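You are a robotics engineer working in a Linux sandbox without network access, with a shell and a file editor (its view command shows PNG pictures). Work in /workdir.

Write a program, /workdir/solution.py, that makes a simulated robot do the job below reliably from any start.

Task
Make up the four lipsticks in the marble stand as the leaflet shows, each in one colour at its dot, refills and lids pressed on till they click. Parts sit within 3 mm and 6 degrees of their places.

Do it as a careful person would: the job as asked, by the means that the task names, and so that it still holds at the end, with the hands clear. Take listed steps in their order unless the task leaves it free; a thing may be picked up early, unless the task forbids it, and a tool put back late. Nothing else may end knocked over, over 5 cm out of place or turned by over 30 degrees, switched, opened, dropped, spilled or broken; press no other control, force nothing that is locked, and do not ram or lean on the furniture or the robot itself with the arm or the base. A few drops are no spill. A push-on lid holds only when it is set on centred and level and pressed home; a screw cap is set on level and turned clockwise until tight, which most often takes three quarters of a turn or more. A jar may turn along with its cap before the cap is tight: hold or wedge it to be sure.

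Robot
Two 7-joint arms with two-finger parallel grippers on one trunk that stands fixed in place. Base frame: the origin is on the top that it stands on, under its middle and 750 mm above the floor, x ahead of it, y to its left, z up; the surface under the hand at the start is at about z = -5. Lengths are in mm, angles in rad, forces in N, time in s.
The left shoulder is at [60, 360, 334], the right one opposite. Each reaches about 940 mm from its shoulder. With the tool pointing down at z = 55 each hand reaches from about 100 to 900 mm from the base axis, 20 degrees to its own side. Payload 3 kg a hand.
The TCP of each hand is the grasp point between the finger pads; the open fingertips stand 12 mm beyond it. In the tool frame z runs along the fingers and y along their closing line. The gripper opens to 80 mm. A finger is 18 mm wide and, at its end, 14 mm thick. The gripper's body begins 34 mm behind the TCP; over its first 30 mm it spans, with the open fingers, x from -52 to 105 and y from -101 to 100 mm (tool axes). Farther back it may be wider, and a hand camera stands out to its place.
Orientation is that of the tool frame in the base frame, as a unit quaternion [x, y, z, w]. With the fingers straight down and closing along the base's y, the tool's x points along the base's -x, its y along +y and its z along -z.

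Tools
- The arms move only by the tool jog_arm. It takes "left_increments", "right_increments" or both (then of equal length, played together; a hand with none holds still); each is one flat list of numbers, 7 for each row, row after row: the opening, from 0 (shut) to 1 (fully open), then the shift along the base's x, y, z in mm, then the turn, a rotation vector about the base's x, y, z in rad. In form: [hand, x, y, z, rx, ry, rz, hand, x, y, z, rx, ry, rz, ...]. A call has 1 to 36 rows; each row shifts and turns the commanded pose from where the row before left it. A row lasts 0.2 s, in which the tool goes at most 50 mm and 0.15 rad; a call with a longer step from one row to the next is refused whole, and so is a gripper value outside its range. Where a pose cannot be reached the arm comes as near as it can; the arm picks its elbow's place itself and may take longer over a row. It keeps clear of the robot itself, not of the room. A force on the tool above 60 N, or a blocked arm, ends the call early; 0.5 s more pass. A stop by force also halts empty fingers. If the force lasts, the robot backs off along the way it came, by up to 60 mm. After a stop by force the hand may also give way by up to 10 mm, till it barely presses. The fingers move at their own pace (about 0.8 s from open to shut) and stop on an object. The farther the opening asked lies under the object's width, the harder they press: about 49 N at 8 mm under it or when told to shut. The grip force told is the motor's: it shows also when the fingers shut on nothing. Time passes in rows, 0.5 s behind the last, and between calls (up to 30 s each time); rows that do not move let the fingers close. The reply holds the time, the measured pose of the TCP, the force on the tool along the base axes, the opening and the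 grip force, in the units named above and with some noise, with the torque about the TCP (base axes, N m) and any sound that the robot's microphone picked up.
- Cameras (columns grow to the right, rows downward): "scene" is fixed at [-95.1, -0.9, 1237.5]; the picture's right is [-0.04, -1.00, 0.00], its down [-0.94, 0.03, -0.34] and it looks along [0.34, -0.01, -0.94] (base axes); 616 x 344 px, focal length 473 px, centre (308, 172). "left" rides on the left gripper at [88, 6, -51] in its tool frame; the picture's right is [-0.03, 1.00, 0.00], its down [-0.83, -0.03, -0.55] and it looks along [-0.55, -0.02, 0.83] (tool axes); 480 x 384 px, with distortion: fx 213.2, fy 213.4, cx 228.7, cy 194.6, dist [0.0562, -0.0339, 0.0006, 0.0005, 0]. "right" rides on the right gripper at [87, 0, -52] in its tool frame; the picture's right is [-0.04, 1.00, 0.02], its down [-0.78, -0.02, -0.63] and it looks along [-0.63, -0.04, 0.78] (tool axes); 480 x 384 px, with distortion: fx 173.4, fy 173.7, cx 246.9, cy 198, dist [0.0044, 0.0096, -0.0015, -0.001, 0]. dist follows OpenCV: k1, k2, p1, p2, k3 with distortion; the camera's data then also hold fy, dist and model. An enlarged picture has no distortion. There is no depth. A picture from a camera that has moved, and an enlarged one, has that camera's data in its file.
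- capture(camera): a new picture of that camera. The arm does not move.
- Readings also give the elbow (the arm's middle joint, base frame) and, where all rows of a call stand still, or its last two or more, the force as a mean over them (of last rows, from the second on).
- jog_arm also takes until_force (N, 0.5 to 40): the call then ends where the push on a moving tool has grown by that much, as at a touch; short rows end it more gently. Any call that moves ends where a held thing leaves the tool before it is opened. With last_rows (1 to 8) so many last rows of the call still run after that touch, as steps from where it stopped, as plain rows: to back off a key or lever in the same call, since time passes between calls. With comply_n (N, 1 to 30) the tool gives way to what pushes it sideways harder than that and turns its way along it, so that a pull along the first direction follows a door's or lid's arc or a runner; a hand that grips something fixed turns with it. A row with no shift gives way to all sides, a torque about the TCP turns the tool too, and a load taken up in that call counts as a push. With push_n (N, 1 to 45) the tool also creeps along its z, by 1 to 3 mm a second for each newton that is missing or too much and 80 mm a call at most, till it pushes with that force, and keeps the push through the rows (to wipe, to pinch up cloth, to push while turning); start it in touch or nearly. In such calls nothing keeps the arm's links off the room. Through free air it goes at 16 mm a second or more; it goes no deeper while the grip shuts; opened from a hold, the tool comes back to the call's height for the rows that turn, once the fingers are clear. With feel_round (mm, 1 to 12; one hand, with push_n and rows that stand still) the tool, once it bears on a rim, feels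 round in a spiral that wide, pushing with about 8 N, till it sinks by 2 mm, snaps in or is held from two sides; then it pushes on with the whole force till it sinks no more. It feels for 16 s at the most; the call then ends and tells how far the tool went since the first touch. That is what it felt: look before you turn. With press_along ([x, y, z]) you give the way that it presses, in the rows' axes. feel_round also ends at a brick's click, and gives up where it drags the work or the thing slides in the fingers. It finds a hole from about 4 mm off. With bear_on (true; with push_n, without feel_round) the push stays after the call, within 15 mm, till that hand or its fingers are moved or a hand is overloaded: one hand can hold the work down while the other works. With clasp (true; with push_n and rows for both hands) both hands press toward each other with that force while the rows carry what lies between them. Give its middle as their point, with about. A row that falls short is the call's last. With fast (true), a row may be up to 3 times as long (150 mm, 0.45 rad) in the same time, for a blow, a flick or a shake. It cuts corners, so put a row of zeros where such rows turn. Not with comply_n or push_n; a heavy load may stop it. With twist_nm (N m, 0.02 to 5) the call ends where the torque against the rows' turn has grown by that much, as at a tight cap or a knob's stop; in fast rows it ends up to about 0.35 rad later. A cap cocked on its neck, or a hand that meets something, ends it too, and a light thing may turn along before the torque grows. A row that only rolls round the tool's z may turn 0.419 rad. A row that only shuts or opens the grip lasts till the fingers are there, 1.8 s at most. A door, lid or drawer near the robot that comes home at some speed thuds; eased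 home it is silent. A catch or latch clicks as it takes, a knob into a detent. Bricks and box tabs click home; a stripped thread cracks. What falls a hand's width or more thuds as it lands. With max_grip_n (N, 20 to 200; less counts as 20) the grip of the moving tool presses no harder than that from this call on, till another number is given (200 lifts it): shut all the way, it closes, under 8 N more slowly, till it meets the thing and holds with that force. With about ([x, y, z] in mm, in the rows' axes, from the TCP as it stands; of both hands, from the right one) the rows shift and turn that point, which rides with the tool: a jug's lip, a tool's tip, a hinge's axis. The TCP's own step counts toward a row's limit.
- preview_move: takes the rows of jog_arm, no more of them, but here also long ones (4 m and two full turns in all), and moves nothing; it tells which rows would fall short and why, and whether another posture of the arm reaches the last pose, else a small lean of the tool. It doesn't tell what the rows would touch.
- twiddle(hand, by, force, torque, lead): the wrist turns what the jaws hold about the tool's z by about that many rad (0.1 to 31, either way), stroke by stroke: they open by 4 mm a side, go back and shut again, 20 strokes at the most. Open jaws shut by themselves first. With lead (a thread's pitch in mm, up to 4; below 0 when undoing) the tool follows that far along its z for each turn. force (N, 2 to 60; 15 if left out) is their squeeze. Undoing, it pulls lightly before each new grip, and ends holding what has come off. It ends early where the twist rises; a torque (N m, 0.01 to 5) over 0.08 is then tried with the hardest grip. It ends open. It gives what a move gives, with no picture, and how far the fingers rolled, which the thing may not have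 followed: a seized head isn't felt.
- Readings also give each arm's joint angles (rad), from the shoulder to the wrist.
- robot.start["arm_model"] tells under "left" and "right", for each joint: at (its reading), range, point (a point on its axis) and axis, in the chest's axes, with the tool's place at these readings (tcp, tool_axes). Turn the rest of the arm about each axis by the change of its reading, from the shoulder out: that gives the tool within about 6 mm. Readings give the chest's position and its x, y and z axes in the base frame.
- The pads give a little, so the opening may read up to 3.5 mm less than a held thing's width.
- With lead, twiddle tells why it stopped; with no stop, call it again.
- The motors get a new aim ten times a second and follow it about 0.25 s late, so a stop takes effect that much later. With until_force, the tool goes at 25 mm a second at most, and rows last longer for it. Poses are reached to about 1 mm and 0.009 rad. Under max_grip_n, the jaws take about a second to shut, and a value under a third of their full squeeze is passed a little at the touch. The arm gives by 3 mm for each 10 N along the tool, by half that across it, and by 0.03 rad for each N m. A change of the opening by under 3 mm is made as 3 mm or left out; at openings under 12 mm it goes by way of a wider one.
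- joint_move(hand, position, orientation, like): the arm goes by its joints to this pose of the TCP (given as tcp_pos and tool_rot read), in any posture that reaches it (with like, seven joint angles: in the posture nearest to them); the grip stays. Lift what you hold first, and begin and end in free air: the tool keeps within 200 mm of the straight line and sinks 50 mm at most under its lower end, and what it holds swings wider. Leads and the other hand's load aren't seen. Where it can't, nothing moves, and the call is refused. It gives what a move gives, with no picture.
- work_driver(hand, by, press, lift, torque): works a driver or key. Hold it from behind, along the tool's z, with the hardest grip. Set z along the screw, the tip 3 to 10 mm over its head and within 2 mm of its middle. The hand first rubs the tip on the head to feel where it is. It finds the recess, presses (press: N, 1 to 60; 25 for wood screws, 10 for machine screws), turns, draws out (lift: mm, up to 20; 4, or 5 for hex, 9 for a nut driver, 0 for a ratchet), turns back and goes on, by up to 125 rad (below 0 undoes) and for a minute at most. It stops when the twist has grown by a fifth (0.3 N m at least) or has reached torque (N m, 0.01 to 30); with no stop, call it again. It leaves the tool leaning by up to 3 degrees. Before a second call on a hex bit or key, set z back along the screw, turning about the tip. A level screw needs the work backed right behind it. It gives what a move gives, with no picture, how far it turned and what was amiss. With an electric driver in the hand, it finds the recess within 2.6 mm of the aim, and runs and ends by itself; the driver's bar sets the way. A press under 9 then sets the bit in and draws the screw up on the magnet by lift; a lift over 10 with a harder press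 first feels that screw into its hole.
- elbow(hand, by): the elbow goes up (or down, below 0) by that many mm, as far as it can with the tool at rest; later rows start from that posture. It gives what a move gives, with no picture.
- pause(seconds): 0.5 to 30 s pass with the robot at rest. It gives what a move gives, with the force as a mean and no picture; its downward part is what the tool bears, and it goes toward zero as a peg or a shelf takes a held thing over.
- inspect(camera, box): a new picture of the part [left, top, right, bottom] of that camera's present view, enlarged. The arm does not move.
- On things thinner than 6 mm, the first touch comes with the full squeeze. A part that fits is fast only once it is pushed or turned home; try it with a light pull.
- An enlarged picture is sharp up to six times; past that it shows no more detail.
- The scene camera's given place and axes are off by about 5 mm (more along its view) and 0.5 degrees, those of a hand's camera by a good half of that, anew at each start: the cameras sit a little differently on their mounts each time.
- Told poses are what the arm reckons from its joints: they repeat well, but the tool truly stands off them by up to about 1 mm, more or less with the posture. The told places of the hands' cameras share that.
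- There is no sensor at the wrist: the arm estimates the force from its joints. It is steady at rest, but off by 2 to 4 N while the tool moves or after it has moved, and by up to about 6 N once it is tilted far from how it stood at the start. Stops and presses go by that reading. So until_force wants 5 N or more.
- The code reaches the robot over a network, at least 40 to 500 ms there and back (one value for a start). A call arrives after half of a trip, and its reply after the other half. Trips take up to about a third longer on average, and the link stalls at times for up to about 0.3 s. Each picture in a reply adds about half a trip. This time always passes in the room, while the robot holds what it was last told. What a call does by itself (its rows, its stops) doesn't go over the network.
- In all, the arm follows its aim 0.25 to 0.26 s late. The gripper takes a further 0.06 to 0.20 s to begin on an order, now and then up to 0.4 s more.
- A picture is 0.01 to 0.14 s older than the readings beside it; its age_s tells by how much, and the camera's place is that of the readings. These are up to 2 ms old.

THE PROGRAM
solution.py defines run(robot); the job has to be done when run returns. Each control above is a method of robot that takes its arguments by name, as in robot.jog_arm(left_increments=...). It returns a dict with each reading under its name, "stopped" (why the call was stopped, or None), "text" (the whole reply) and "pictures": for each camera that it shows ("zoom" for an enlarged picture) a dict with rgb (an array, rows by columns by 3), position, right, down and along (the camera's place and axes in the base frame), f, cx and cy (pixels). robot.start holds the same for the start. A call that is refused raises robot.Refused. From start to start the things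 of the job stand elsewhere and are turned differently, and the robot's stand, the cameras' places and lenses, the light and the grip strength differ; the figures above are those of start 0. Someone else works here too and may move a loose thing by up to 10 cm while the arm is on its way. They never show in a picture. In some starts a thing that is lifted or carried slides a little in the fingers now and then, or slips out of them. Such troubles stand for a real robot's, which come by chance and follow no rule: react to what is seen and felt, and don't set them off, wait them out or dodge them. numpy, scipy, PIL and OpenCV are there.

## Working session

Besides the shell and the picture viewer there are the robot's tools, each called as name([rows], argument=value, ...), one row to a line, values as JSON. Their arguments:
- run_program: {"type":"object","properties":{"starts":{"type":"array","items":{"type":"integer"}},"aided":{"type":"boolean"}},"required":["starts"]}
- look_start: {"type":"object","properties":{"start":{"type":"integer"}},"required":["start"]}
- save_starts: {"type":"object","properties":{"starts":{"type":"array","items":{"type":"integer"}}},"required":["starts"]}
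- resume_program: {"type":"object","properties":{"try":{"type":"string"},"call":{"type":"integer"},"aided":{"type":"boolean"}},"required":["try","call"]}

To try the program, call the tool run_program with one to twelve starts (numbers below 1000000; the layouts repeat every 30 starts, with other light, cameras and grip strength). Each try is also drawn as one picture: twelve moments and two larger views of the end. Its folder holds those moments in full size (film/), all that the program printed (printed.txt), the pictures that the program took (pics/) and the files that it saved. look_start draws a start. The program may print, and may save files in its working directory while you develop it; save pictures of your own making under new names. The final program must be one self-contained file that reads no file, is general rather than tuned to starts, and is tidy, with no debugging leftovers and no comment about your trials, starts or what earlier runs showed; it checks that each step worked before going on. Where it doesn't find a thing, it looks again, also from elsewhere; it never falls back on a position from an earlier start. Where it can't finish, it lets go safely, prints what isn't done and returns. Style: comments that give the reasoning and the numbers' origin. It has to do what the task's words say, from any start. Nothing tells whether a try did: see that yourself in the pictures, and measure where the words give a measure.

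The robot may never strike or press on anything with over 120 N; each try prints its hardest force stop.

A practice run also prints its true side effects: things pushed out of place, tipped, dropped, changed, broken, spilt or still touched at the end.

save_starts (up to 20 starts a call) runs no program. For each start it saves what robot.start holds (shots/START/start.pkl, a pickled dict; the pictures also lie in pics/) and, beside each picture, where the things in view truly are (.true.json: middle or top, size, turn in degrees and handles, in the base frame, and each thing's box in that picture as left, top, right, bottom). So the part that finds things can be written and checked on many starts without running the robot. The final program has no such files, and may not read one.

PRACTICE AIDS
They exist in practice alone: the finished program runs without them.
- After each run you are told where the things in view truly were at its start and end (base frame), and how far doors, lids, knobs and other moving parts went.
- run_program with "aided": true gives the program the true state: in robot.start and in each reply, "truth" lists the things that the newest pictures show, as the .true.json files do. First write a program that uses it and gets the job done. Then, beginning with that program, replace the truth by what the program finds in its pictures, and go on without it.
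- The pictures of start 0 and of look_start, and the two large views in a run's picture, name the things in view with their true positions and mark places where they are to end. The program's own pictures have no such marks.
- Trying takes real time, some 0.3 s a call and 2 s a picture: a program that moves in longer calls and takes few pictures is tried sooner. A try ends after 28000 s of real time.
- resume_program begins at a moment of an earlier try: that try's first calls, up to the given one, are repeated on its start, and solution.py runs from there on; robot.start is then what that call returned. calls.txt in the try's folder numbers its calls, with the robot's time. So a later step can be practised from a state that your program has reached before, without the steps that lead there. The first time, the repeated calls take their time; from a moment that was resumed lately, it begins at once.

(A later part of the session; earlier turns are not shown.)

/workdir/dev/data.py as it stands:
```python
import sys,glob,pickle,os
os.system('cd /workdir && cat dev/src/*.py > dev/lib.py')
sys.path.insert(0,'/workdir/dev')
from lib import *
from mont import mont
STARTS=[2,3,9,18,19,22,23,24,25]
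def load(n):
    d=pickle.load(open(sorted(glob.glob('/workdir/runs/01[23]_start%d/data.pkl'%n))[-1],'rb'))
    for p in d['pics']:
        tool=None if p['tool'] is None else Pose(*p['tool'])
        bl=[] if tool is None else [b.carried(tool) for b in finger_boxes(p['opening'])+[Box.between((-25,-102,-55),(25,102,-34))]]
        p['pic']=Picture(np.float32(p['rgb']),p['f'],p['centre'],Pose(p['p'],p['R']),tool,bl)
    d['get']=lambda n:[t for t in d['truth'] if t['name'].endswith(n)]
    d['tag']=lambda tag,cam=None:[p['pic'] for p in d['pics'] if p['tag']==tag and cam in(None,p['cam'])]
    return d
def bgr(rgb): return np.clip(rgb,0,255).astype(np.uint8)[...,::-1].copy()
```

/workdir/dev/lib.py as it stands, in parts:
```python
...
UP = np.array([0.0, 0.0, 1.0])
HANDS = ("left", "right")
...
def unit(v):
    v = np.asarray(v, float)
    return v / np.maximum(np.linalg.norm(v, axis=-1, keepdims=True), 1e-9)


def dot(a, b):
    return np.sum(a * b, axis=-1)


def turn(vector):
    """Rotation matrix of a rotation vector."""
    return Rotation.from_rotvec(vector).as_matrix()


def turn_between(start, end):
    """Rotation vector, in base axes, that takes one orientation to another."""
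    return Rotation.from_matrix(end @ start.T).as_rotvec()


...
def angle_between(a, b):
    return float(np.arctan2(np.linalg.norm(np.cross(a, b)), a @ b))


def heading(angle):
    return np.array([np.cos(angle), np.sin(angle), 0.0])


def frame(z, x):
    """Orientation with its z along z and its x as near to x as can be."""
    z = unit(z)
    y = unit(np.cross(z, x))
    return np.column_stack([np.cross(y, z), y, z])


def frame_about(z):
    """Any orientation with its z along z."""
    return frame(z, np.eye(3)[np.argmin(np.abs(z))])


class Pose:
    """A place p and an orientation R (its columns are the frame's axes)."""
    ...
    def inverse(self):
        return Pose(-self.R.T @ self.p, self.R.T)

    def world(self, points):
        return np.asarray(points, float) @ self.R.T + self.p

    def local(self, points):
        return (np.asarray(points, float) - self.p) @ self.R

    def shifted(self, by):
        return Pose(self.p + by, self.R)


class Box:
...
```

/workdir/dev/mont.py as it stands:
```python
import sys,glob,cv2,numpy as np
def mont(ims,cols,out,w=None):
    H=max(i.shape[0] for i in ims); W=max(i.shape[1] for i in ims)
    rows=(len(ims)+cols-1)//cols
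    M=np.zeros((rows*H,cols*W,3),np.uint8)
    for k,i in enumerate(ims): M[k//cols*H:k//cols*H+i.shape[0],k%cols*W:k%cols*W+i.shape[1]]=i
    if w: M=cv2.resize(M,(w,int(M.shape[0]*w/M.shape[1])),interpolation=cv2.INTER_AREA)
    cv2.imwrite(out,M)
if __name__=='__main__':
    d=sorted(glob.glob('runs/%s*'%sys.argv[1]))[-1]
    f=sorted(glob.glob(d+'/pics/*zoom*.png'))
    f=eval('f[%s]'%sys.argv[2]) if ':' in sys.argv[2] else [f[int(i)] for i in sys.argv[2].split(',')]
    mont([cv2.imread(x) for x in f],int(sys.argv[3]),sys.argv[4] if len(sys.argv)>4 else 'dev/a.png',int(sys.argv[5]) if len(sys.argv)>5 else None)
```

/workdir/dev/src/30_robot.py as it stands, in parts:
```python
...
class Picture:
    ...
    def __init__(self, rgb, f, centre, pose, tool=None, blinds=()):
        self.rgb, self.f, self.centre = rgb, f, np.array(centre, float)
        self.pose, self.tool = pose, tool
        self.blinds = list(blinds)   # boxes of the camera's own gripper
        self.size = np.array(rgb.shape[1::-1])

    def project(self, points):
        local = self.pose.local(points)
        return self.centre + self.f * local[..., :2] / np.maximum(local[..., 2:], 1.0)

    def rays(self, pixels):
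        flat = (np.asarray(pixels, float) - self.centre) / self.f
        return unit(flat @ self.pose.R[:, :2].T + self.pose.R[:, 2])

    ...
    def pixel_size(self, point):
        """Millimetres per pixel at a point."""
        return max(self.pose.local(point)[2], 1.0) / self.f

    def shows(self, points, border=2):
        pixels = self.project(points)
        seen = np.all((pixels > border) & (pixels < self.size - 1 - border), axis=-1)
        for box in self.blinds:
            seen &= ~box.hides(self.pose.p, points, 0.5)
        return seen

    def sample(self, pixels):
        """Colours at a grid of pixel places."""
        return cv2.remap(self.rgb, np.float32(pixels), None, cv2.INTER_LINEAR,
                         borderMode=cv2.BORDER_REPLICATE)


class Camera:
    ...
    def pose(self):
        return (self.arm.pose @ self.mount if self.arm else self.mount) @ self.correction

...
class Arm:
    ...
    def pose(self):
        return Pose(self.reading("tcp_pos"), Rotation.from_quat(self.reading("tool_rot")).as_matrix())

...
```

View /workdir/dev/a.png

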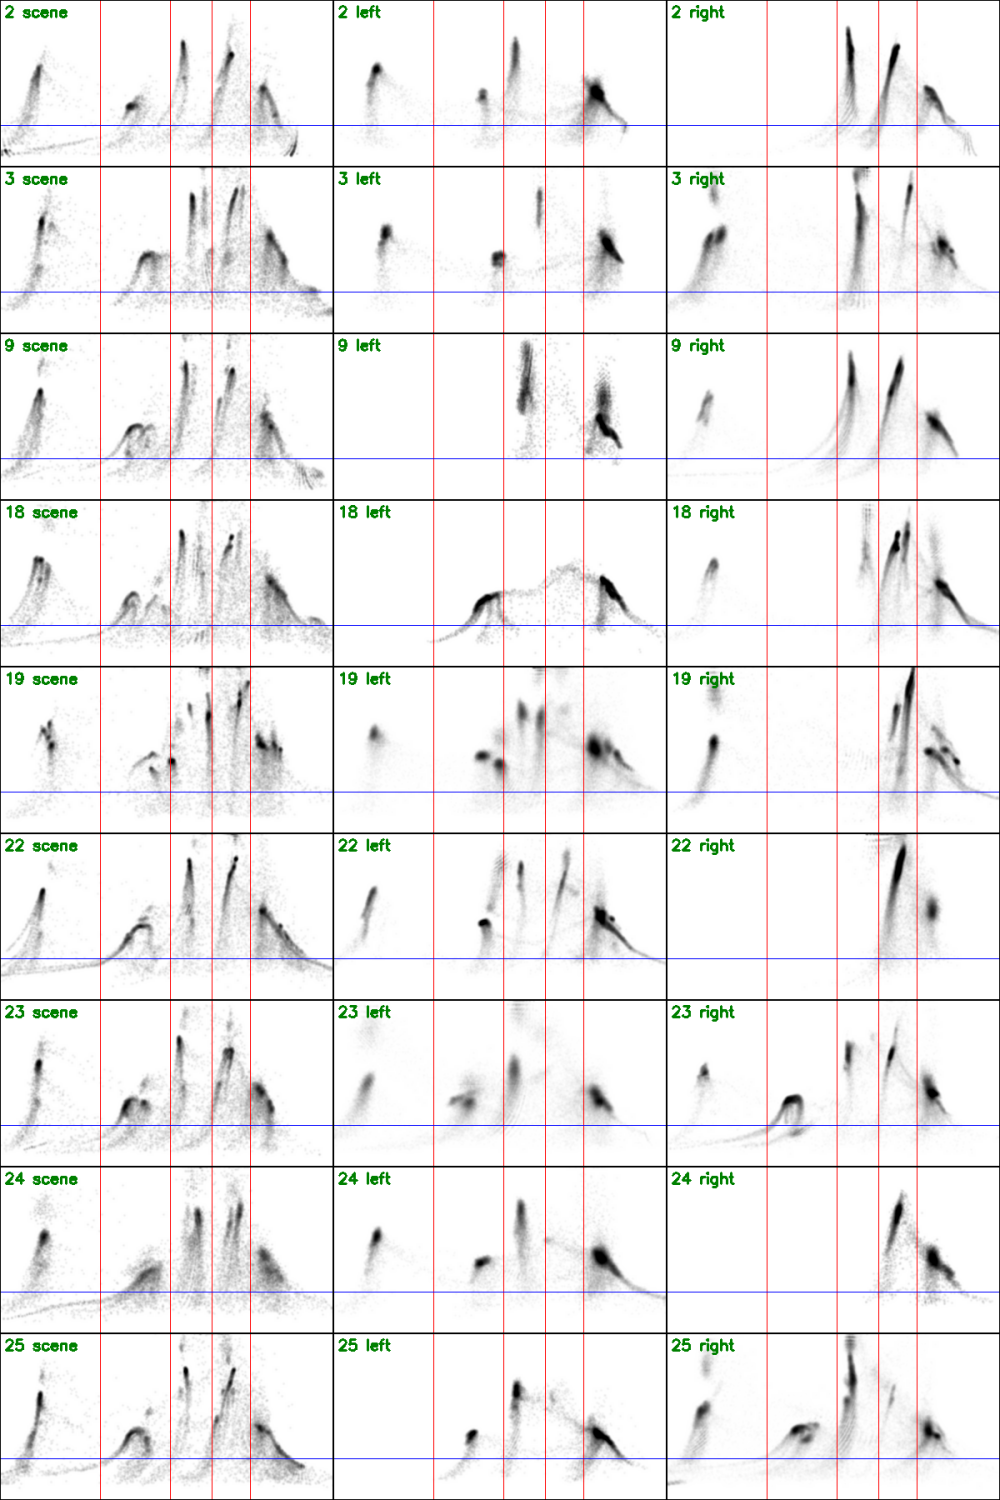

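```bash
cd /workdir/dev && cat > src/40_things.py <<'EOF'


# ------------------------------------------------------------------- things

COLOURS = ("red", "orange", "pink", "purple")
GOLD, BLACK, PLAIN, TINT = 4, 5, 6, 7   # looks; 0 to 3 are the colours, TINT is a part's own
KINDS = ("case", "refill", "lid")       # in the leaflet's order

# The set's proportions, in mm for a hole pitch of 50; its true scale is measured.
# A part is a stack of cones from its foot up: (z, radius, z, radius, look).
SECTIONS = {
    "case": [(0, 11.5, 33, 11.5, TINT), (33, 11.5, 36, 11.5, GOLD)],
    "refill": [(0, 6.65, 15, 6.65, BLACK), (15, 8.85, 38, 8.85, GOLD), (38, 6.35, 46, 6.35, TINT),
               (46, 6.35, 52, 5.2, TINT), (52, 5.2, 57, 2.2, TINT)],
    "lid": [(0, 11.5, 1, 11.5, TINT), (1, 11.5, 3.5, 11.5, GOLD), (3.5, 11.5, 46.5, 11.5, TINT),
            (46.5, 11.5, 48, 10.0, TINT)],
}
BORES = {"case": (36, 7.0), "lid": (0, 9.3)}            # height and radius of the mouth
SEATS = {"case": -15.5, "refill": 5.5, "lid": 20.5}     # a seated part's foot over the stand's top
ROUND = np.array([heading(a) for a in np.linspace(0, 2 * np.pi, 36, endpoint=False)])


class Part:
    """A case, refill or lid. Its frame is at its foot, with z toward its top."""

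    def __init__(self, kind, colour, pose, scale):
        self.kind, self.colour, self.pose, self.scale = kind, colour, pose, scale
        self.sections = np.array(SECTIONS[kind])[:, :4] * scale
        self.length, self.radius = self.sections[-1, 2], self.sections[:, 1].max()

    def __str__(self):
        return f"{COLOURS[self.colour]} {self.kind}"

    def at(self, pose):
        return Part(self.kind, self.colour, pose, self.scale)

    @property
    def key(self):
        return self.kind, self.colour

    @property
    def axis(self):
        return self.pose.R[:, 2]

    @property
    def middle(self):
        return self.pose.p + self.axis * self.length / 2

    def radius_at(self, z):
        return np.interp(z, self.sections[:, ::2].ravel(), self.sections[:, 1::2].ravel())

    def distance(self, points):
        x, y, z = np.moveaxis(self.pose.local(points)[..., None], -2, 0)
        low, r_low, high, r_high = self.sections.T
        out, beyond = np.hypot(x, y) - np.maximum(r_low, r_high), np.maximum(low - z, z - high)
        return np.where((out > 0) | (beyond > 0), np.hypot(np.maximum(out, 0), np.maximum(beyond, 0)), out).min(axis=-1)

    def surface(self):
        rings = [z * UP + self.radius_at(z) * ROUND[::4] for z in np.linspace(0, self.length, 7)]
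        return self.pose.world(np.vstack(rings))

    def hides(self, eye, points, grow=0.0):
        """Which of the points have this part between themselves and the eye."""
        way, far = unit(points - eye), np.linalg.norm(points - eye, axis=-1)
        steps = (way @ (self.middle - eye))[:, None] + np.linspace(-0.5, 0.5, 15) * self.length
        probes = eye + way[:, None] * np.minimum(steps, far[:, None] - 2 - 2 * grow)[..., None]
        return self.distance(probes).min(axis=1) < grow

    def paint(self, picture, corner, shape):
        """The looks that the part gives to a window of a picture; -1 beside it."""
        canvas = np.full(shape, -1, np.int8)
        eye = self.pose.local(picture.pose.p)[2]

        def fill(rings, look):
            points = np.vstack([z * UP + radius * ROUND for z, radius in rings])
            sixteenths = np.int32(np.round(16 * (picture.project(self.pose.world(points)) - corner)))
            cv2.fillConvexPoly(canvas, cv2.convexHull(sixteenths), look, shift=4)

        for k in np.argsort(-np.maximum(self.sections[:, 0] - eye, eye - self.sections[:, 2])):
            fill(self.sections[k].reshape(2, 2), SECTIONS[self.kind][k][4])
        if self.kind in BORES:
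            z, radius = np.array(BORES[self.kind]) * self.scale
            if (eye > z) == (z > 0):
                fill([(z, radius)], PLAIN)
        return canvas

    def outline(self, picture):
        """Edge points in the part's frame, their normals in the picture, and the looks behind and ahead."""
        eye = self.pose.local(picture.pose.p)
        rings = np.unique(self.sections.reshape(-1, 2), axis=0)
        points = [z * UP + radius * ROUND for z, radius in rings]
        tangents = [np.cross(UP, ROUND)] * len(rings)
        for (low, r_low, high, r_high), side in itertools.product(self.sections, (-1, 1)):
            slope = (r_high - r_low) / (high - low)
            grazing = (r_low + slope * (eye[2] - low)) / max(np.hypot(*eye[:2]), 1e-6)
            if abs(grazing) < 1:
                out = heading(np.arctan2(eye[1], eye[0]) + side * np.arccos(grazing))
                along = np.arange(1.0, high - low - 0.5, 1.2)[:, None]
                points.append(low * UP + r_low * out + along * (UP + slope * out))
                tangents.append(0 * along + UP + slope * out)
        points = np.vstack(points)
        pixels, normals = picture.edge(self.pose.world(points), np.vstack(tangents) @ self.pose.R.T)
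        canvas = self.paint(picture, (0, 0), picture.rgb.shape[:2])
        looks = [canvas[tuple(np.clip(np.round(pixels + step * normals), 0, picture.size - 1).astype(int).T[::-1])]
                 for step in (-1.8, 1.8)]
        looks = np.column_stack(looks)
        return points, normals, np.where(looks < 0, PLAIN, np.where(looks == TINT, self.colour, looks))


class Stand:
    """The marble stand. Its frame is in the middle of its top, x along the holes, y toward them."""

    SIZE = np.array([220.0, 64.0, 24.0])
    HOLES = np.array([[x, 8.5, 0.0] for x in (-75.0, -25.0, 25.0, 75.0)])
    DOTS = HOLES - [0.0, 27.0, 0.0]
    RING_RADIUS, DOT_RADIUS = 14.5, 6.35

    def __init__(self, pose, scale, colours):
        self.pose, self.scale, self.colours = pose, scale, list(colours)
        self.middle = pose.p
        self.box = Box(pose.shifted(-UP * self.SIZE[2] * scale / 2), self.SIZE * scale / 2)

    def at(self, pose):
        return Stand(pose, self.scale, self.colours)

    def seat(self, kind, colour):
        """That part as it sits when it is home."""
        foot = (self.HOLES[self.colours.index(colour)] + SEATS[kind] * UP) * self.scale
        return Part(kind, colour, Pose(self.pose.world(foot), self.pose.R), self.scale)

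    def outline(self, picture):
        circles = ([(hole, self.RING_RADIUS, GOLD) for hole in self.HOLES]
                   + [(spot, self.DOT_RADIUS, colour) for spot, colour in zip(self.DOTS, self.colours)])
        points = np.vstack([centre + radius * ROUND for centre, radius, _ in circles]) * self.scale
        tangents = np.tile(np.cross(UP, ROUND), (len(circles), 1)) @ self.pose.R.T
        looks = np.repeat([(look, PLAIN) for _, _, look in circles], len(ROUND), axis=0)
        return points, picture.edge(self.pose.world(points), tangents)[1], looks


class Rack:
    """The dark refill rack. Its frame is in its middle, x along it."""

    SIZE = np.array([200.0, 40.0, 20.0])
    FLOORS = np.array([[x, 0.0, -4.0] for x in (-75.0, -25.0, 25.0, 75.0)])

    def __init__(self, pose, scale):
        self.pose, self.scale, self.middle = pose, scale, pose.p
        self.box = Box(pose, self.SIZE * scale / 2)

    def at(self, pose):
        return Rack(pose, self.scale)

    def outline(self, picture):
        corners = np.array(list(itertools.product((-1, 1), repeat=3))) * self.box.half
        hull = corners[cv2.convexHull(np.float32(picture.project(self.pose.world(corners))),
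                                      clockwise=True, returnPoints=False).ravel()]
        sides = [np.linspace(a, b, int(np.linalg.norm(b - a) / 3))[1:-1] for a, b in zip(hull, np.roll(hull, -1, axis=0))]
        points, tangents = np.vstack(sides), np.vstack([np.gradient(side, axis=0) for side in sides])
        normals = picture.edge(self.pose.world(points), tangents @ self.pose.R.T)[1]
        return points, normals, np.tile([BLACK, PLAIN], (len(points), 1))
EOF
cat > src/50_fitting.py <<'EOF'


# ---------------------------------------------------- fitting things to edges


def ramp(value, zero, one):
    return np.clip((value - zero) / (one - zero), 0, 1)


def likeness(rgb, level):
    """How much each pixel is like each look (last axis), from 0 to 1. level is the table's brightness."""
    hsv = cv2.cvtColor(np.float32(rgb).reshape(-1, 1, 3), cv2.COLOR_RGB2HSV).reshape(rgb.shape)
    hue, saturation, value = (hsv[..., 0] - 180) % 360 + 180, hsv[..., 1], hsv[..., 2]
    coloured = ramp(saturation, 0.14, 0.32) * ramp(saturation * value, 7, 20)
    # Balanced on the marble, the hues run purple 265, pink 328, red 353, orange 380 and
    # gold 402. Pink is paler than red and gold paler than orange, so those borders slant.
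    borders = [245, 295, 352 - 16 * saturation, 368, 380 + 14 * saturation, 432]
    past = [ramp(hue - border, -3, 3) for border in borders]
    purple, pink, red, orange, gold = (coloured * (a - b) for a, b in zip(past, past[1:]))
    black = ramp(value / level, 0.62, 0.3) * (1 - coloured)
    return np.stack([red, orange, pink, purple, gold, black, 0 * black], axis=-1)


class Edges:
    """Where a picture shows a thing's edges, searched up to reach mm from where they are expected."""

    def __init__(self, picture, thing, reach, screens=()):
        points, normals, looks = thing.outline(picture)
        places = thing.pose.world(points)
        keep = (looks[:, 0] != looks[:, 1]) & picture.shows(places, 4)
        for screen in screens:
            keep &= ~screen.hides(picture.pose.p, places, 1.0)
        self.picture, self.points, self.normals = picture, points[keep], normals[keep]
        self.mm = picture.pixel_size(thing.middle)
        self.pixels, self.weights = picture.project(places[keep]), np.zeros(keep.sum())
        if keep.any():
            self.search(looks[keep], reach / self.mm)

    def search(self, looks, reach):
        step = max(1.0, reach / 14)
        offsets = np.arange(-int(reach / step) - 6, int(reach / step) + 7) * step
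        lines = self.pixels[:, None] + offsets[:, None] * self.normals[:, None]
        beside = self.normals[:, None, ::-1] * [-1, 1]
        rgb = np.mean([self.picture.sample(lines + k * beside) for k in (-1.2, 0, 1.2)], axis=0)
        like = likeness(rgb, self.picture.level)
        # Black has to stand out against shadows too, so here it counts by the ratio of brightness.
        like[..., BLACK] = -np.log(rgb.max(axis=-1) + 8)
        rows = np.arange(len(lines))
        change = ndimage.gaussian_filter1d(like[rows, :, looks[:, 1]] - like[rows, :, looks[:, 0]], 1.6, order=1) * 5
        best = 4 + np.argmax((np.minimum(change, 1.2) * (1 - 0.4 * np.abs(offsets) / offsets[-1]))[:, 4:-4], axis=1)
        # The looks tell which edge it is; the steepest change of colour next to it tells where exactly.
        steep = np.linalg.norm(ndimage.gaussian_filter1d(rgb, 0.8, axis=1, order=1), axis=-1)
        peak = best - 2 + np.argmax(steep[rows[:, None], best[:, None] + np.arange(-2, 3)], axis=1)
        before, at, after = (steep[rows, peak + k] for k in (-1, 0, 1))
        fraction = np.clip((after - before) / np.maximum(2 * (2 * at - before - after), 1e-6), -0.5, 0.5)
        self.pixels = self.pixels + (offsets[peak] + fraction * step)[:, None] * self.normals
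        self.weights = ramp(change[rows, best], 0.15, 0.5)

    def misses(self, pose):
        """How far, in mm, the edges of the thing at that pose lie from those found."""
        return dot(self.picture.project(pose.world(self.points)) - self.pixels, self.normals) * self.mm

    def support(self, pose):
        """The share of the expected edges that are there."""
        hits = (np.abs(self.misses(pose)) < max(0.6, self.mm)) & (self.weights > 0.3)
        return hits.sum() / max(len(hits), 30)


def fit(thing, picture, slack, reach=4.0, screens=(), axes=np.eye(3)):
    """Move a thing onto its edges. Returns it and the share of its edges that were found.

    slack tells how far it may be off along (mm) and about (rad) the given axes; 0 holds it.
    """
    def moved(x):
        spin = turn(axes @ (x[3:] * slack[3:]))
        place = thing.middle + spin @ (thing.pose.p - thing.middle) + axes @ (x[:3] * slack[:3])
        return Pose(place, spin @ thing.pose.R)

    x = np.zeros(6)
    for narrowed in (reach, reach * 0.6, reach * 0.3, 1.0, 0.8):
        edges = Edges(picture, thing.at(moved(x)), max(narrowed, 0.8), screens)
        for tolerance in np.geomspace(narrowed, max(narrowed / 5, edges.mm / 2), 5):
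            misses = edges.misses(moved(x))
            slopes = np.column_stack([edges.misses(moved(x + 0.01 * d)) - misses for d in np.eye(6)]) / 0.01
            # Neighbouring edge points share their errors, so each counts as good to 0.6 mm only.
            trust = edges.weights / (1 + (misses / tolerance) ** 2) ** 2 / 0.6 ** 2
            x -= np.linalg.solve(slopes.T * trust @ slopes + np.eye(6), slopes.T @ (trust * misses) + x)
    return thing.at(moved(x)), edges.support(moved(x))
EOF
python3 - <<'EOF'
import re
p='src/30_robot.py'; s=open(p).read()
s=s.replace('''        self.size = np.array(rgb.shape[1::-1])

    def project''','''        self.size = np.array(rgb.shape[1::-1])
        self.level = np.percentile(rgb[::8, ::8].max(axis=-1), 65)   # about the table's brightness

    def project''')
s=s.replace('''    def rays(self, pixels):''','''    def edge(self, points, tangents):
        """Pixels and normals of edge points; the normals point out of an anticlockwise outline."""
        pixels = self.project(points)
        return pixels, unit(self.project(points + 0.01 * tangents) - pixels)[:, ::-1] * [-1, 1]

    def rays(self, pixels):''')
open(p,'w').write(s)
EOF
cat >> data.py <<'EOF'
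def true_stand(d):
    S=d['get']('stand')[0]; c=np.array(S['centre']); c[2]=S['foot_top_z'][1]
    return Stand(Pose(c,frame(UP,heading(np.radians(S['yaw'])))),S['size'][0]/220,range(4))
def balance(d):
    S=true_stand(d); u,v=np.meshgrid(np.arange(-90,90,2.),np.arange(-22,22,2.)); M=S.pose.world(np.stack([u,v,0*u],-1))
    for cam in('scene','left','right'):
        ps=d['tag']('tile') if cam=='scene' else d['tag']('wide',cam)
        m=np.median(np.vstack([p.sample(p.project(M))[p.shows(M)] for p in ps]),axis=0)
        for p in d['pics']:
            if p['cam']==cam: p['pic'].rgb*=np.float32(m.mean()/m)
    return d
def overlay(p,thing,reach=0.8,screens=(),k=1,im=None):
    e=Edges(p,thing,reach,screens)
    if im is None: im=cv2.resize(bgr(p.rgb),None,fx=k,fy=k,interpolation=cv2.INTER_CUBIC)
    for q,f,w,m in zip(p.project(thing.pose.world(e.points)),e.pixels,e.weights,e.misses(thing.pose)):
        cv2.circle(im,tuple(int(round(v*16)) for v in (q+.5)*k-.5),20,(0,255,0) if w>.3 and abs(m)<.6 else (255,0,0),-1,cv2.LINE_AA,4)
    return im
EOF
cat > t4.py <<'EOF'
from data import *
np.set_printoptions(precision=2,suppress=True,linewidth=150)
import time
allv=[]
for n in STARTS:
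    d=balance(load(n)); S=true_stand(d)
    for cam in HANDS:
        E=[];sup=[];t=time.time()
        for p in d['tag']('cal',cam):
            s,q=fit(S,p,(5,5,5,0,0,.03),7); sup.append(q)
            if q>.6:E.append((Edges(p,s,.8),s))
        # geometry: per picture free pose, shared (ring r, dot r, dot offset, ring z, dot z)
        def res(x):
            out=[]
            for i,(e,s) in enumerate(E):
                P=e.points/s.scale; isdot=P[:,1]<-9; c=np.where(isdot[:,None],Stand.DOTS[np.argmin(abs(P[:,:1]-Stand.HOLES[:,0]),1)],Stand.HOLES[np.argmin(abs(P[:,:1]-Stand.HOLES[:,0]),1)])
                P=c+unit(P-c)*np.where(isdot,x[1],x[0])[:,None]+isdot[:,None]*np.array([0,27-x[2],x[3]])
                y=x[7+4*i:11+4*i]; po=Pose(s.pose.p+y[:3],turn(UP*y[3])@s.pose.R)
                C=e.picture.pose; po=C@Pose(np.zeros(3),turn(x[4:7]*[1,1,0])).inverse()@C.inverse()@po
                out.append(dot(e.picture.project(po.world(P*s.scale))-e.pixels,e.normals)*e.mm*e.weights)
            return np.concatenate(out)
        r=least_squares(res,np.r_[14.5,6.35,27,0,np.zeros(3+4*len(E))],loss='cauchy',f_scale=.1)
        print(n,cam,np.array(sup),r.x[:4],np.degrees(r.x[4:6]),'rms %.3f'%np.median(abs(r.fun)))
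EOF
python3 t4.py
```

```text
2 left [1.   1.   1.   1.   0.49 1.   1.   1.  ] [14.49  6.43 26.99  0.01] [0.05 0.09] rms 0.028
2 right [1.   1.   0.96 0.92 1.   1.   1.   1.  ] [14.53  6.49 26.98 -0.02] [-0.25 -0.08] rms 0.028
3 left [1. 1. 1. 1. 1. 1. 1. 1.] [14.52  6.49 27.   -0.01] [ 0.12 -0.07] rms 0.027
3 right [1. 1. 1. 1. 1. 1. 1. 1.] [14.51  6.48 26.97 -0.07] [ 0.04 -0.18] rms 0.025
9 left [1. 1. 1. 1. 1. 1. 1. 1.] [14.51  6.51 27.01 -0.02] [0.03 0.2 ] rms 0.026
9 right [1. 1. 1. 1. 1. 1. 1. 1.] [14.52  6.47 27.01 -0.05] [-0.14 -0.1 ] rms 0.027
18 left [1. 1. 1. 1. 1. 1. 1. 1.] [14.5   6.48 26.98 -0.02] [0.22 0.  ] rms 0.022
18 right [1. 1. 1. 1. 1. 1. 1. 1.] [14.5   6.48 26.97 -0.07] [-0.21 -0.24] rms 0.022
19 left [1.   1.   1.   1.   0.86 1.   0.74 1.  ] [14.52  6.48 27.06  0.04] [ 0.01 -0.62] rms 0.027
19 right [1.   1.   1.   1.   0.81 1.   1.   1.  ] [14.53  6.51 27.01 -0.06] [ 0.43 -0.24] rms 0.029
22 left [1.   1.   1.   1.   1.   0.75 1.   1.  ] [14.51  6.48 27.04 -0.09] [0.33 0.01] rms 0.027
22 right [1. 1. 1. 1. 1. 1. 1. 1.] [14.52  6.5  27.02 -0.11] [0.18 0.46] rms 0.029
23 left [1.   0.72 1.   0.59 1.   1.   1.   1.  ] [14.53  6.45 27.06  0.05] [-0.22  0.07] rms 0.025
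23 right [1.  1.  1.  1.  1.  1.  1.  0.8] [14.51  6.51 27.   -0.06] [ 0.21 -0.3 ] rms 0.023
24 left [1. 1. 1. 1. 1. 1. 1. 1.] [14.52  6.51 27.02 -0.04] [ 0.27 -0.12] rms 0.030
24 right [1.   1.   1.   0.87 1.   1.   1.   1.  ] [14.5   6.48 27.   -0.06] [0.35 0.32] rms 0.029
25 left [1. 1. 1. 1. 1. 1. 1. 1.] [14.51  6.5  27.   -0.12] [0.4  0.11] rms 0.028
25 right [1. 1. 1. 1. 1. 1. 1. 1.] [14.51  6.5  27.01 -0.1 ] [ 0.28 -0.13] rms 0.030
```

```bash
cd /workdir/dev && sed -i 's/RING_RADIUS, DOT_RADIUS = 14.5, 6.35/RING_RADIUS, DOT_RADIUS = 14.5, 6.5/' src/40_things.py && cat >> src/50_fitting.py <<'EOF'


def calibrate(views, stand, top):
    """Corrections for the hand cameras, and the stand at its true scale.

    views holds (hand, picture, the stand as fitted in it), taken with the hands at several
    heights and turns; top is the height of the stand's top, as touched.
    """
    def unpack(x):
        corrections = {hand: Pose(v[:3], turn(v[3:])) for hand, v in zip(HANDS, x[4:].reshape(2, 6))}
        pose = Pose([*(stand.pose.p[:2] + x[:2]), top], turn(UP * x[2]) @ stand.pose.R)
        return corrections, Stand(pose, stand.scale + x[3], stand.colours)

    def misses(x):
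        corrections, true = unpack(x)
        # A hand camera is told to about 3 mm and 0.3 degrees, and the arm is true to about 0.5 mm.
        rows = [(x[4:].reshape(4, 3) / [[3.0], [0.005], [3.0], [0.005]]).ravel()]
        for hand, picture, seen in views:
            holes = Stand.HOLES[picture.shows(seen.pose.world(Stand.HOLES * seen.scale), 40)]
            before_lens = picture.pose.local(seen.pose.world(holes * seen.scale)) * true.scale / seen.scale
            places = (picture.pose @ corrections[hand]).world(before_lens)
            rows.append((places - true.pose.world(holes * true.scale)).ravel() / 0.5)
        return np.concatenate(rows)

    return unpack(least_squares(misses, np.zeros(16), loss="soft_l1", f_scale=2.0, x_scale="jac").x)
EOF
cat >> data.py <<'EOF'
def calibrated(n,verbose=False):
    d=balance(load(n)); S=true_stand(d); views=[]
    for cam in HANDS:
        for p in d['tag']('cal',cam):
            s,q=fit(S,p,(5,5,5,.005,.005,.03),7)
            if q>.65: views.append((cam,p,s))
    C,T=calibrate(views,S,np.mean(list(d['touch'].values()))-12.4)
    if verbose:
        print(n,'stand',T.pose.p-S.pose.p,'scale %.4f %.4f'%(T.scale,S.scale))
        for h in HANDS:
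            r=[]
            for hand,picture,seen in views:
                if hand!=h: continue
                holes = Stand.HOLES[picture.shows(seen.pose.world(Stand.HOLES * seen.scale), 40)]
                r.append((picture.pose@C[h]).world(picture.pose.local(seen.pose.world(holes * seen.scale)) * T.scale / seen.scale)-T.pose.world(holes*T.scale))
            r=np.vstack(r); print('   ',h,C[h].p,np.degrees(turn_between(np.eye(3),C[h].R)),'rms',r.std(0),'max',abs(r).max(0))
    for p in d['pics']:
        if p['cam'] in C: p['pic'].pose=p['pic'].pose@C[p['cam']]
    d['stand']=T; d['table']=T.pose.p[2]-24*T.scale
    return d
np.set_printoptions(precision=2,suppress=True,linewidth=170)
EOF
python3 -c "
from data import *
for n in STARTS: calibrated(n,True)"
```

```text
2 stand [ 0.17 -0.45  0.15] scale 1.0045 1.0045
    left [-0.09  2.98  3.71] [-0.12  0.17  0.06] rms [0.09 0.18 0.19] max [0.16 0.37 0.38]
    right [-1.42 -1.8   0.29] [-0.25 -0.05  0.06] rms [0.06 0.14 0.19] max [0.18 0.23 0.39]
3 stand [-0.39  0.04  0.2 ] scale 0.9235 0.9227
    left [2.73 2.24 3.05] [ 0.18 -0.16 -0.08] rms [0.25 0.14 0.21] max [0.38 0.34 0.38]
    right [-0.93  1.41 -1.14] [-0.01 -0.08 -0.13] rms [0.08 0.19 0.14] max [0.3  0.51 0.32]
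9 stand [-0.6  -0.73  0.35] scale 0.9428 0.9409
    left [-0.14 -1.73  1.17] [-0.1   0.25  0.12] rms [0.12 0.17 0.26] max [0.22 0.36 0.45]
    right [-1.4   1.07  6.99] [-0.23 -0.2  -0.09] rms [0.15 0.1  0.13] max [0.31 0.24 0.25]
18 stand [ 0.   0.3 -0. ] scale 0.9577 0.9591
    left [-1.08  1.67 -1.17] [ 0.15  0.04 -0.14] rms [0.16 0.13 0.16] max [0.43 0.4  0.26]
    right [ 5.29  0.57 -2.42] [-0.1  -0.19  0.01] rms [0.17 0.13 0.21] max [0.46 0.4  0.35]
19 stand [-0.19  0.58 -0.6 ] scale 0.9640 0.9636
    left [-1.12 -1.61  2.65] [-0.04 -0.47 -0.18] rms [0.09 0.12 0.29] max [0.2  0.32 0.46]
    right [ 2.82 -0.9   2.41] [ 0.36 -0.12 -0.21] rms [0.11 0.15 0.17] max [0.18 0.27 0.32]
22 stand [ 0.43  0.09 -0.3 ] scale 1.0508 1.0545
    left [ 0.67  1.16 -0.11] [ 0.27 -0.03 -0.08] rms [0.28 0.2  0.13] max [0.68 0.71 0.25]
    right [ 1.99 -3.94 -4.15] [0.25 0.39 0.29] rms [0.26 0.39 0.18] max [0.72 1.22 0.34]
23 stand [-1.06 -0.44  0.35] scale 0.9367 0.9409
    left [-3.08 -1.79 -5.66] [-0.41  0.05  0.15] rms [0.15 0.1  0.22] max [0.24 0.35 0.36]
    right [ 1.84 -2.42  0.46] [ 0.1  -0.17 -0.23] rms [0.09 0.11 0.13] max [0.17 0.28 0.24]
24 stand [ 0.82 -0.25  0.1 ] scale 1.0149 1.0136
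    left [-2.56  3.48  3.84] [ 0.01 -0.19 -0.04] rms [0.19 0.24 0.15] max [0.55 0.55 0.29]
    right [ 0.47 -0.18 -2.85] [0.31 0.11 0.01] rms [0.22 0.27 0.23] max [0.76 0.55 0.48]
25 stand [ 1.14 -0.17 -0.35] scale 1.0682 1.0682
    left [-0.27  2.03  0.58] [ 0.16  0.02 -0.06] rms [0.2  0.31 0.21] max [0.69 0.69 0.4 ]
    right [ 0.22 -2.53 -3.31] [ 0.32 -0.12 -0.05] rms [0.14 0.21 0.2 ] max [0.54 0.42 0.44]
```

```bash
cd /workdir/dev && cat > t5.py <<'EOF'
from data import *
import lib
F=[]
for n in STARTS:
    d=calibrated(n); s=d['stand'].scale
    for q in d['pics']:
        if q['tag']!='part': continue
        t=q['truth']; p=q['pic']; kind=t['name'].split()[-1]; c=np.array(t['centre']); best=(None,0)
        u=p.project(c).astype(int); w=int(26/p.pixel_size(c)); col=int(np.argmax(likeness(p.rgb[max(u[1]-w,0):u[1]+w,max(u[0]-w,0):u[0]+w],p.level)[...,:4].sum((0,1))))
        for ax in ([UP] if t['tilt']<30 else [heading(np.radians(t['yaw']+k*90)) for k in range(4)]):
            P=Part(kind,col,None,s); P=P.at(Pose(c-ax*P.length/2,frame_about(ax)))
            r=fit(P,p,(3,3,.5,.05,.05,.05),3)
            if r[1]>best[1]: best=r
        if best[1]>.5: F.append((n,p,best[0],best[1],d['table'],t))
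        else: print('fail',n,kind,c,best[1])
pickle.dump(F,open('/tmp/F.pkl','wb'))
ims=[]
for kind in KINDS:
    G=[f for f in F if f[2].kind==kind]; print(kind,len(G),np.sort([f[3] for f in G]))
    G.sort(key=lambda f:abs(unit(f[1].pose.p-f[2].middle)@f[2].axis))
    for n,p,P,q,tz,t in G[:3]:
        v=unit(np.cross(P.axis,p.pose.p-P.middle)); z,r=np.meshgrid(np.arange(-6,60,.1),np.arange(-15,15,.1))
        im=bgr(p.sample(p.project(P.pose.p+(z[...,None]*P.axis+r[...,None]*v)*P.scale)))
        for a,ra,b,rb,_ in SECTIONS[kind]:
            for sg in(-1,1): 
                for zz,rr in((a,ra),(b,rb)): cv2.circle(im,(int(zz*10+60),int(150+sg*rr*10)),2,(0,255,0),-1)
        ims.append(im)
mont(ims,3,'a.png',1900)
EOF
python3 t5.py
```

```text
fail 3 lid [366. -59.  10.] 0
fail 22 refill [390. 185.   8.] 0
fail 25 case [272.  56.  14.] 0
case 10 [0.79 0.8  0.86 0.87 0.91 0.92 0.92 0.97 0.97 1.  ]
refill 34 [0.69 0.71 0.72 0.73 0.74 0.75 0.76 0.76 0.76 0.77 0.77 0.78 0.8  0.81 0.81 0.82 0.85 0.86 0.87 0.88 0.89 0.91 0.91 0.92 0.93 0.95 0.96 0.96 0.96 0.96 0.96 0.98 0.98
 0.99]
lid 11 [0.75 0.78 0.86 0.88 0.89 0.9  0.9  0.93 0.96 0.96 0.96]
```

View /workdir/dev/a.png

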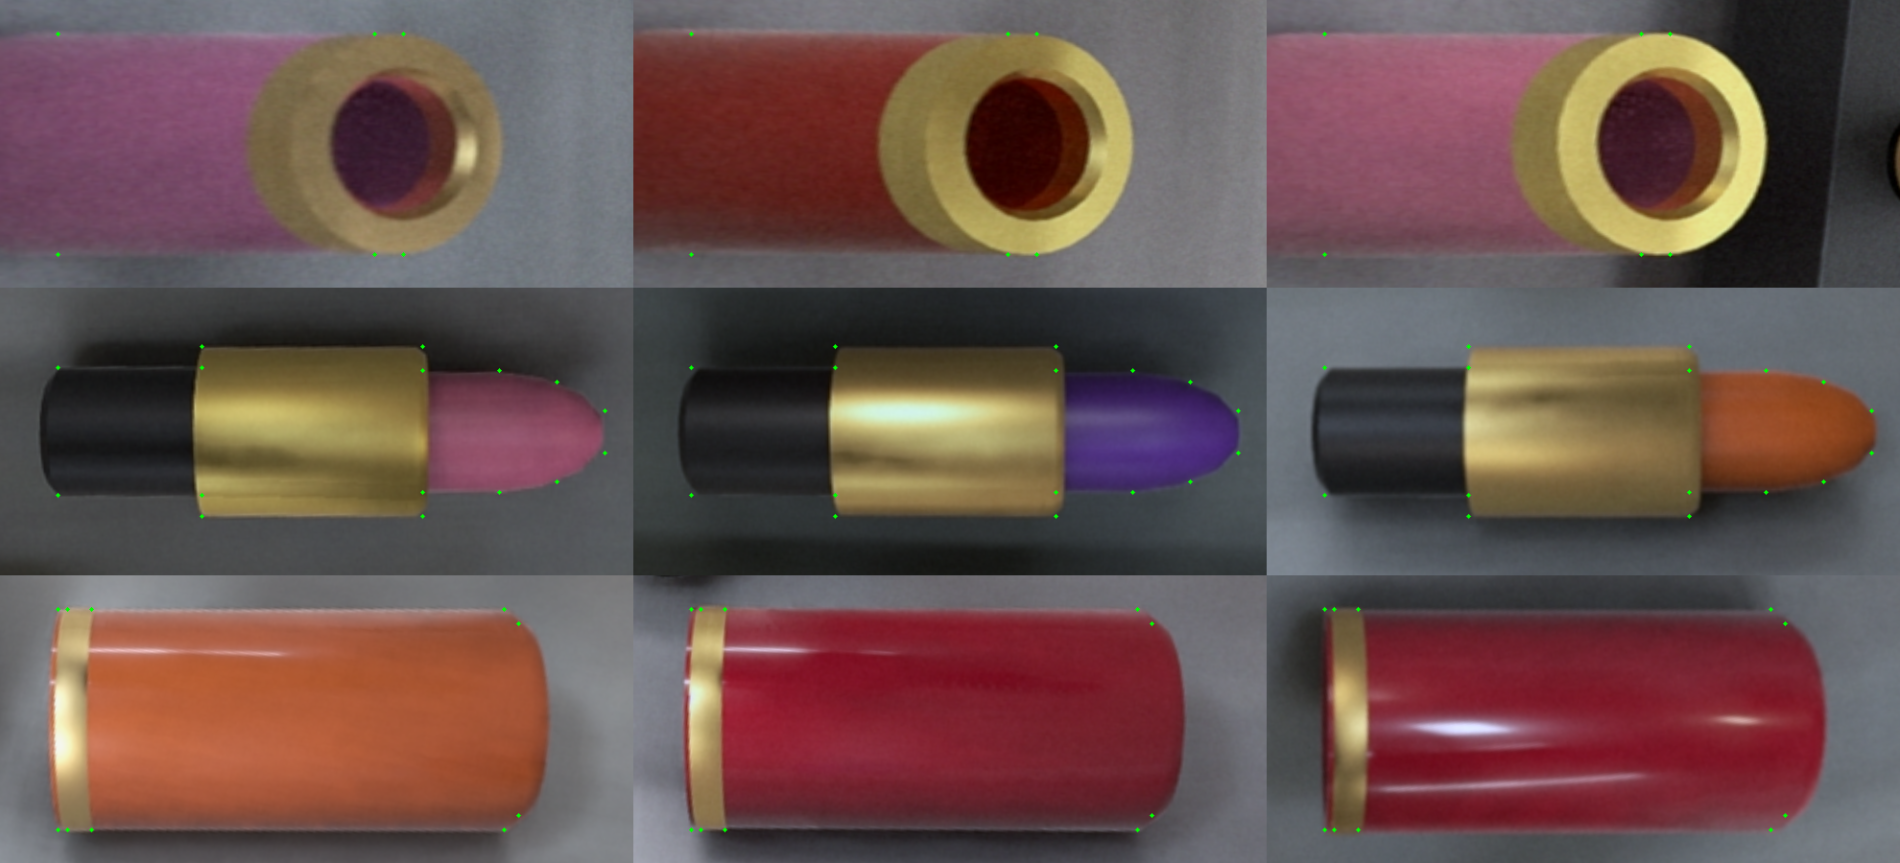

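```bash
cd /workdir/dev && cat > t6.py <<'EOF'
from data import *
import lib,time
F=pickle.load(open('/tmp/F.pkl','rb'))
B={'case':(lambda r,c,g,L:[(0,r-c,c,r,TINT),(c,r,g,r,TINT),(g,r,L,r,GOLD)],[11.5,1,33,36]),
 'refill':(lambda r0,c,a,r1,b,c2,r2,r3,r4,L:[(0,r0-c,c,r0,BLACK),(c,r0,a,r0,BLACK),(a,r1,b-c2,r1,GOLD),(b-c2,r1,b,r1-c2,GOLD),(b,r2,46,r2,TINT),(46,r2,53,r3,TINT),(53,r3,L,r4,TINT)],[6.55,1,15.3,8.85,38.8,1,6.3,4.8,2,57.3]),
 'lid':(lambda r,a,b,c,L,rg:[(0,r,a,r,TINT),(a,rg,b,rg,GOLD),(b,r,L-c,r,TINT),(L-c,r,L,r-c,TINT)],[11.5,.6,3.6,1.5,48,11.6])}
for kind in KINDS:
    G=[f for f in F if f[2].kind==kind][:20]; mk,x=B[kind]; x=np.array(x,float)
    for it in range(4):
        SECTIONS[kind]=mk(*x); S0=np.array(mk(*x))[:,:4]; E=[]
        for n,p,P,q,tz,t in G:
            P=P.at(P.pose); ax=UP if t['tilt']<30 else unit(P.axis*[1,1,0]); c=P.pose.p.copy()
            if t['tilt']<30 and kind=='refill': continue
            c[2]=tz+(0 if t['tilt']<30 else P.radius)
            P,q=fit(P.at(Pose(c,frame_about(ax))),p,(3,3,0,0,0,.05),2); e=Edges(p,P,.8)
            L=e.points/P.scale; zr=np.column_stack([L[:,2],np.hypot(L[:,0],L[:,1])])
            a=S0[:,:2];b=S0[:,2:]; tt=np.clip(dot(zr[:,None]-a,b-a)/dot(b-a,b-a),0,1); k=np.argmin(np.linalg.norm(a+tt[...,None]*(b-a)-zr[:,None],axis=-1),1)
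            E.append((P,e,k,tt[np.arange(len(k)),k][:,None],unit(L*[1,1,0]),q))
        def res(y):
            S=np.array(mk(*y[:len(x)]))[:,:4]; out=[(y[:len(x)]-x)*.05]
            for i,(P,e,k,tt,o,q) in enumerate(E):
                v=y[len(x)+3*i:][:3]; zr=S[k,:2]*(1-tt)+S[k,2:]*tt; e.points=(zr[:,:1]*UP+zr[:,1:]*o)*P.scale
                out+=[e.misses(P.pose.shifted(v))*e.weights,np.repeat(v[2]*.1,8)]
            return np.concatenate(out)
        r=least_squares(res,np.r_[x,np.zeros(3*len(E))],loss='cauchy',f_scale=.15,max_nfev=20); x=r.x[:len(x)]
    print(kind,x,np.median(abs(r.fun)),np.sort([e[-1] for e in E]))
    SECTIONS[kind]=mk(*x); D=[];A=[];t0=time.time()
    for P,e,*_ in E:
        Q,q=fit(P.at(P.pose),e.picture,(9,9,9,.3,.3,.3),2); D.append(Q.middle[2]-P.middle[2]); A.append(np.degrees(angle_between(P.axis,Q.axis)))
    print('  free dz',np.array(D),'\n  tilt',np.array(A),(time.time()-t0)/len(E))
print([round(float((fit(f[2].at(f[2].pose),f[1],(9,9,9,.3,.3,.3),2)[0].pose.p[2]-f[4])/f[2].scale),1) for f in F if f[2].kind=='refill' and f[5]['tilt']<30])
EOF
python3 t6.py
```

```text
case [11.4   0.02 31.14 35.59] 0.07331355606400855 [0.88 0.88 0.89 0.91 0.94 0.94 0.96 0.96 0.97 0.99]
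  free dz [ 0.06  1.52  0.36  2.63 -0.25 -0.26  1.88 -0.28  2.68 -0.41] 
  tilt [0.06 0.75 0.24 0.81 0.26 0.26 0.9  0.31 1.24 0.17] 0.013802027702331543
refill [ 6.54  0.72 15.8   8.78 38.8   0.85  6.24  4.88  1.88 56.68] 0.052907580526597775 [0.8  0.88 0.9  0.91 0.94 0.94 0.94 0.97 0.98 0.99 0.99 0.99 0.99 0.99 1.  ]
  free dz [-0.12  0.25  0.18  0.61  0.46 -0.24  0.42  0.46  0.49 -0.01  0.06  0.03  0.4  -0.1  -0.93] 
  tilt [0.18 0.3  0.39 0.11 1.01 0.23 0.77 0.15 0.28 0.1  0.57 0.14 0.12 0.07 0.83] 0.01784036954243978
lid [11.45  0.01  3.26  1.71 47.76 11.52] 0.07648712012375164 [0.87 0.89 0.91 0.93 0.96 0.97 0.99 0.99 0.99 0.99 1.  ]
  free dz [ 0.25 -0.6   0.54  0.28 -0.17  0.66  0.34 -0.12 -0.57 -0.35 -0.14] 
  tilt [0.02 0.55 0.89 0.77 0.44 0.69 0.56 0.53 0.31 0.78 0.65] 0.016288713975386185
[5.7, 5.3, 6.1, 6.1, 5.8, 6.3, 5.4, 6.3, 7.1, 5.9, 5.4, 5.3]
```

```bash
cd /workdir/dev && python3 - <<'EOF'
import re
p='src/40_things.py'; s=open(p).read()
a=s.index('SECTIONS = {'); b=s.index('BORES =')
s=s[:a]+'''SECTIONS = {
    "case": [(0, 11.45, 31.5, 11.45, TINT), (31.5, 11.5, 36, 11.5, GOLD)],
    "refill": [(0, 5.8, 0.8, 6.55, BLACK), (0.8, 6.55, 16, 6.55, BLACK), (16, 8.8, 38.1, 8.8, GOLD),
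               (38.1, 8.8, 39, 8.0, GOLD), (39, 6.25, 46, 6.25, TINT), (46, 6.25, 53, 4.9, TINT),
               (53, 4.9, 57, 1.9, TINT)],
    "lid": [(0, 11.45, 0.4, 11.45, TINT), (0.4, 11.5, 3.5, 11.5, GOLD), (3.5, 11.45, 46.3, 11.45, TINT),
            (46.3, 11.45, 48, 9.8, TINT)],
}
'''+s[b:]
s=s.replace('"refill": 5.5,','"refill": 4.5,')
open(p,'w').write(s)
EOF
cat > t7.py <<'EOF'
from data import *
F=pickle.load(open('/tmp/F.pkl','rb')); R=[]
for n,p,P,q,tz,t in F:
    if P.kind!='case': continue
    Q,q=fit(P.at(P.pose),p,(9,9,9,.3,.3,.3),2); R.append((Q.pose.p[2]-tz,overlay(p,Q,k=2)[100:700,250:700])); print(n,Q,round(q,2),round(Q.pose.p[2]-tz,2),end='; ')
R.sort(key=lambda r:-abs(r[0])); mont([r[1] for r in R[:3]+R[-1:]],4,'a.png',1400)
EOF
python3 t7.py
```

```text
3 purple case 0.85 -1.06; 19 red case 0.93 -0.34; 19 pink case 0.92 -0.62; 19 purple case 0.93 0.91; 22 pink case 0.92 -1.67; 22 orange case 0.96 -1.6; 23 red case 0.9 1.38; 23 pink case 0.91 -1.46; 23 purple case 0.92 0.89; 25 purple case 0.9 -1.44; 
```

View /workdir/dev/a.png

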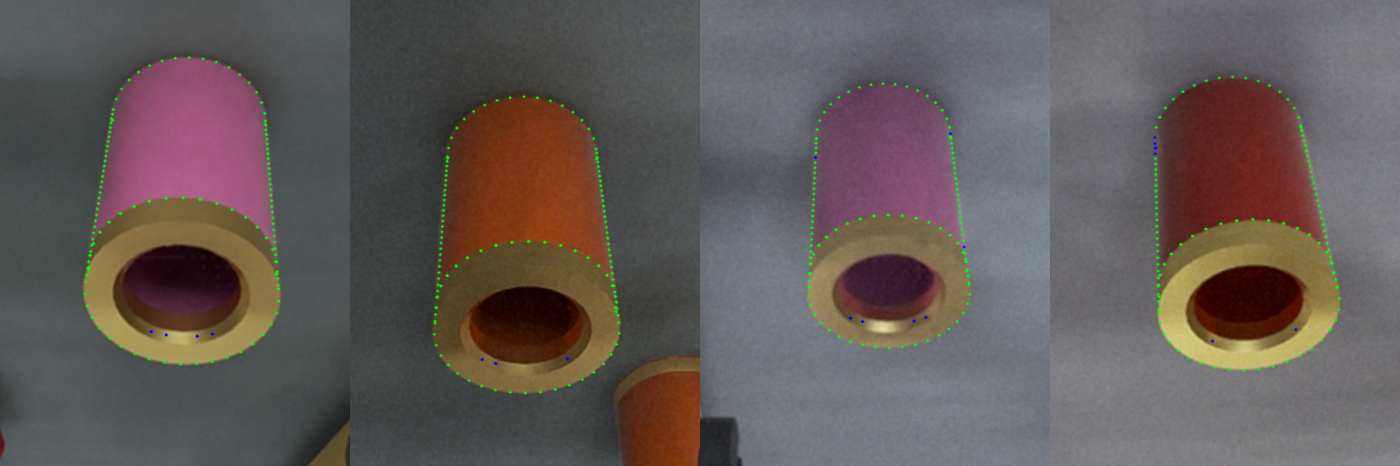

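```bash
cd /workdir/dev && cat > t8.py <<'EOF'
from data import *
ims=[]
for n in(2,25):
  d=calibrated(n); L=d['get']('leaflet')[0]; w=L['size'][0]; ex=heading(np.radians(L['yaw'])); ey=np.cross(UP,ex); c=np.array(L['centre']); c[2]=d['table']; foot=c-ey*L['size'][1]/2
  best=[]
  p=d['tag']('wide','left')[0]; tiles=d['tag']('tile')
  for lean in (25,):
    up=UP*np.cos(np.radians(lean))+ey*np.sin(np.radians(lean))
    u,v=np.meshgrid(np.arange(-260,260,.8),np.arange(340,-30,-.8)); P=foot+u[...,None]*ex+v[...,None]*up
    M=np.zeros(P.shape,np.float32)
    for t in tiles:
        m=t.shows(P); M[m]=t.sample(t.project(P))[m]
    for im in(bgr(M),bgr(p.sample(p.project(P)))):
        cv2.rectangle(im,(int((260-w/2)/.8),int(340/.8)),(int((260+w/2)/.8),int((340-L['size'][2]/np.cos(np.radians(lean)))/.8)),(0,255,0),1); ims.append(im)
s=pickle.load(open('../shots/19/start.pkl','rb'))['pictures']['scene']['rgb']; ims.append(bgr(s))
mont(ims[:2]+ims[3:],4,'a.png',2000)
EOF
python3 t8.py
```

```text
(no output)
```

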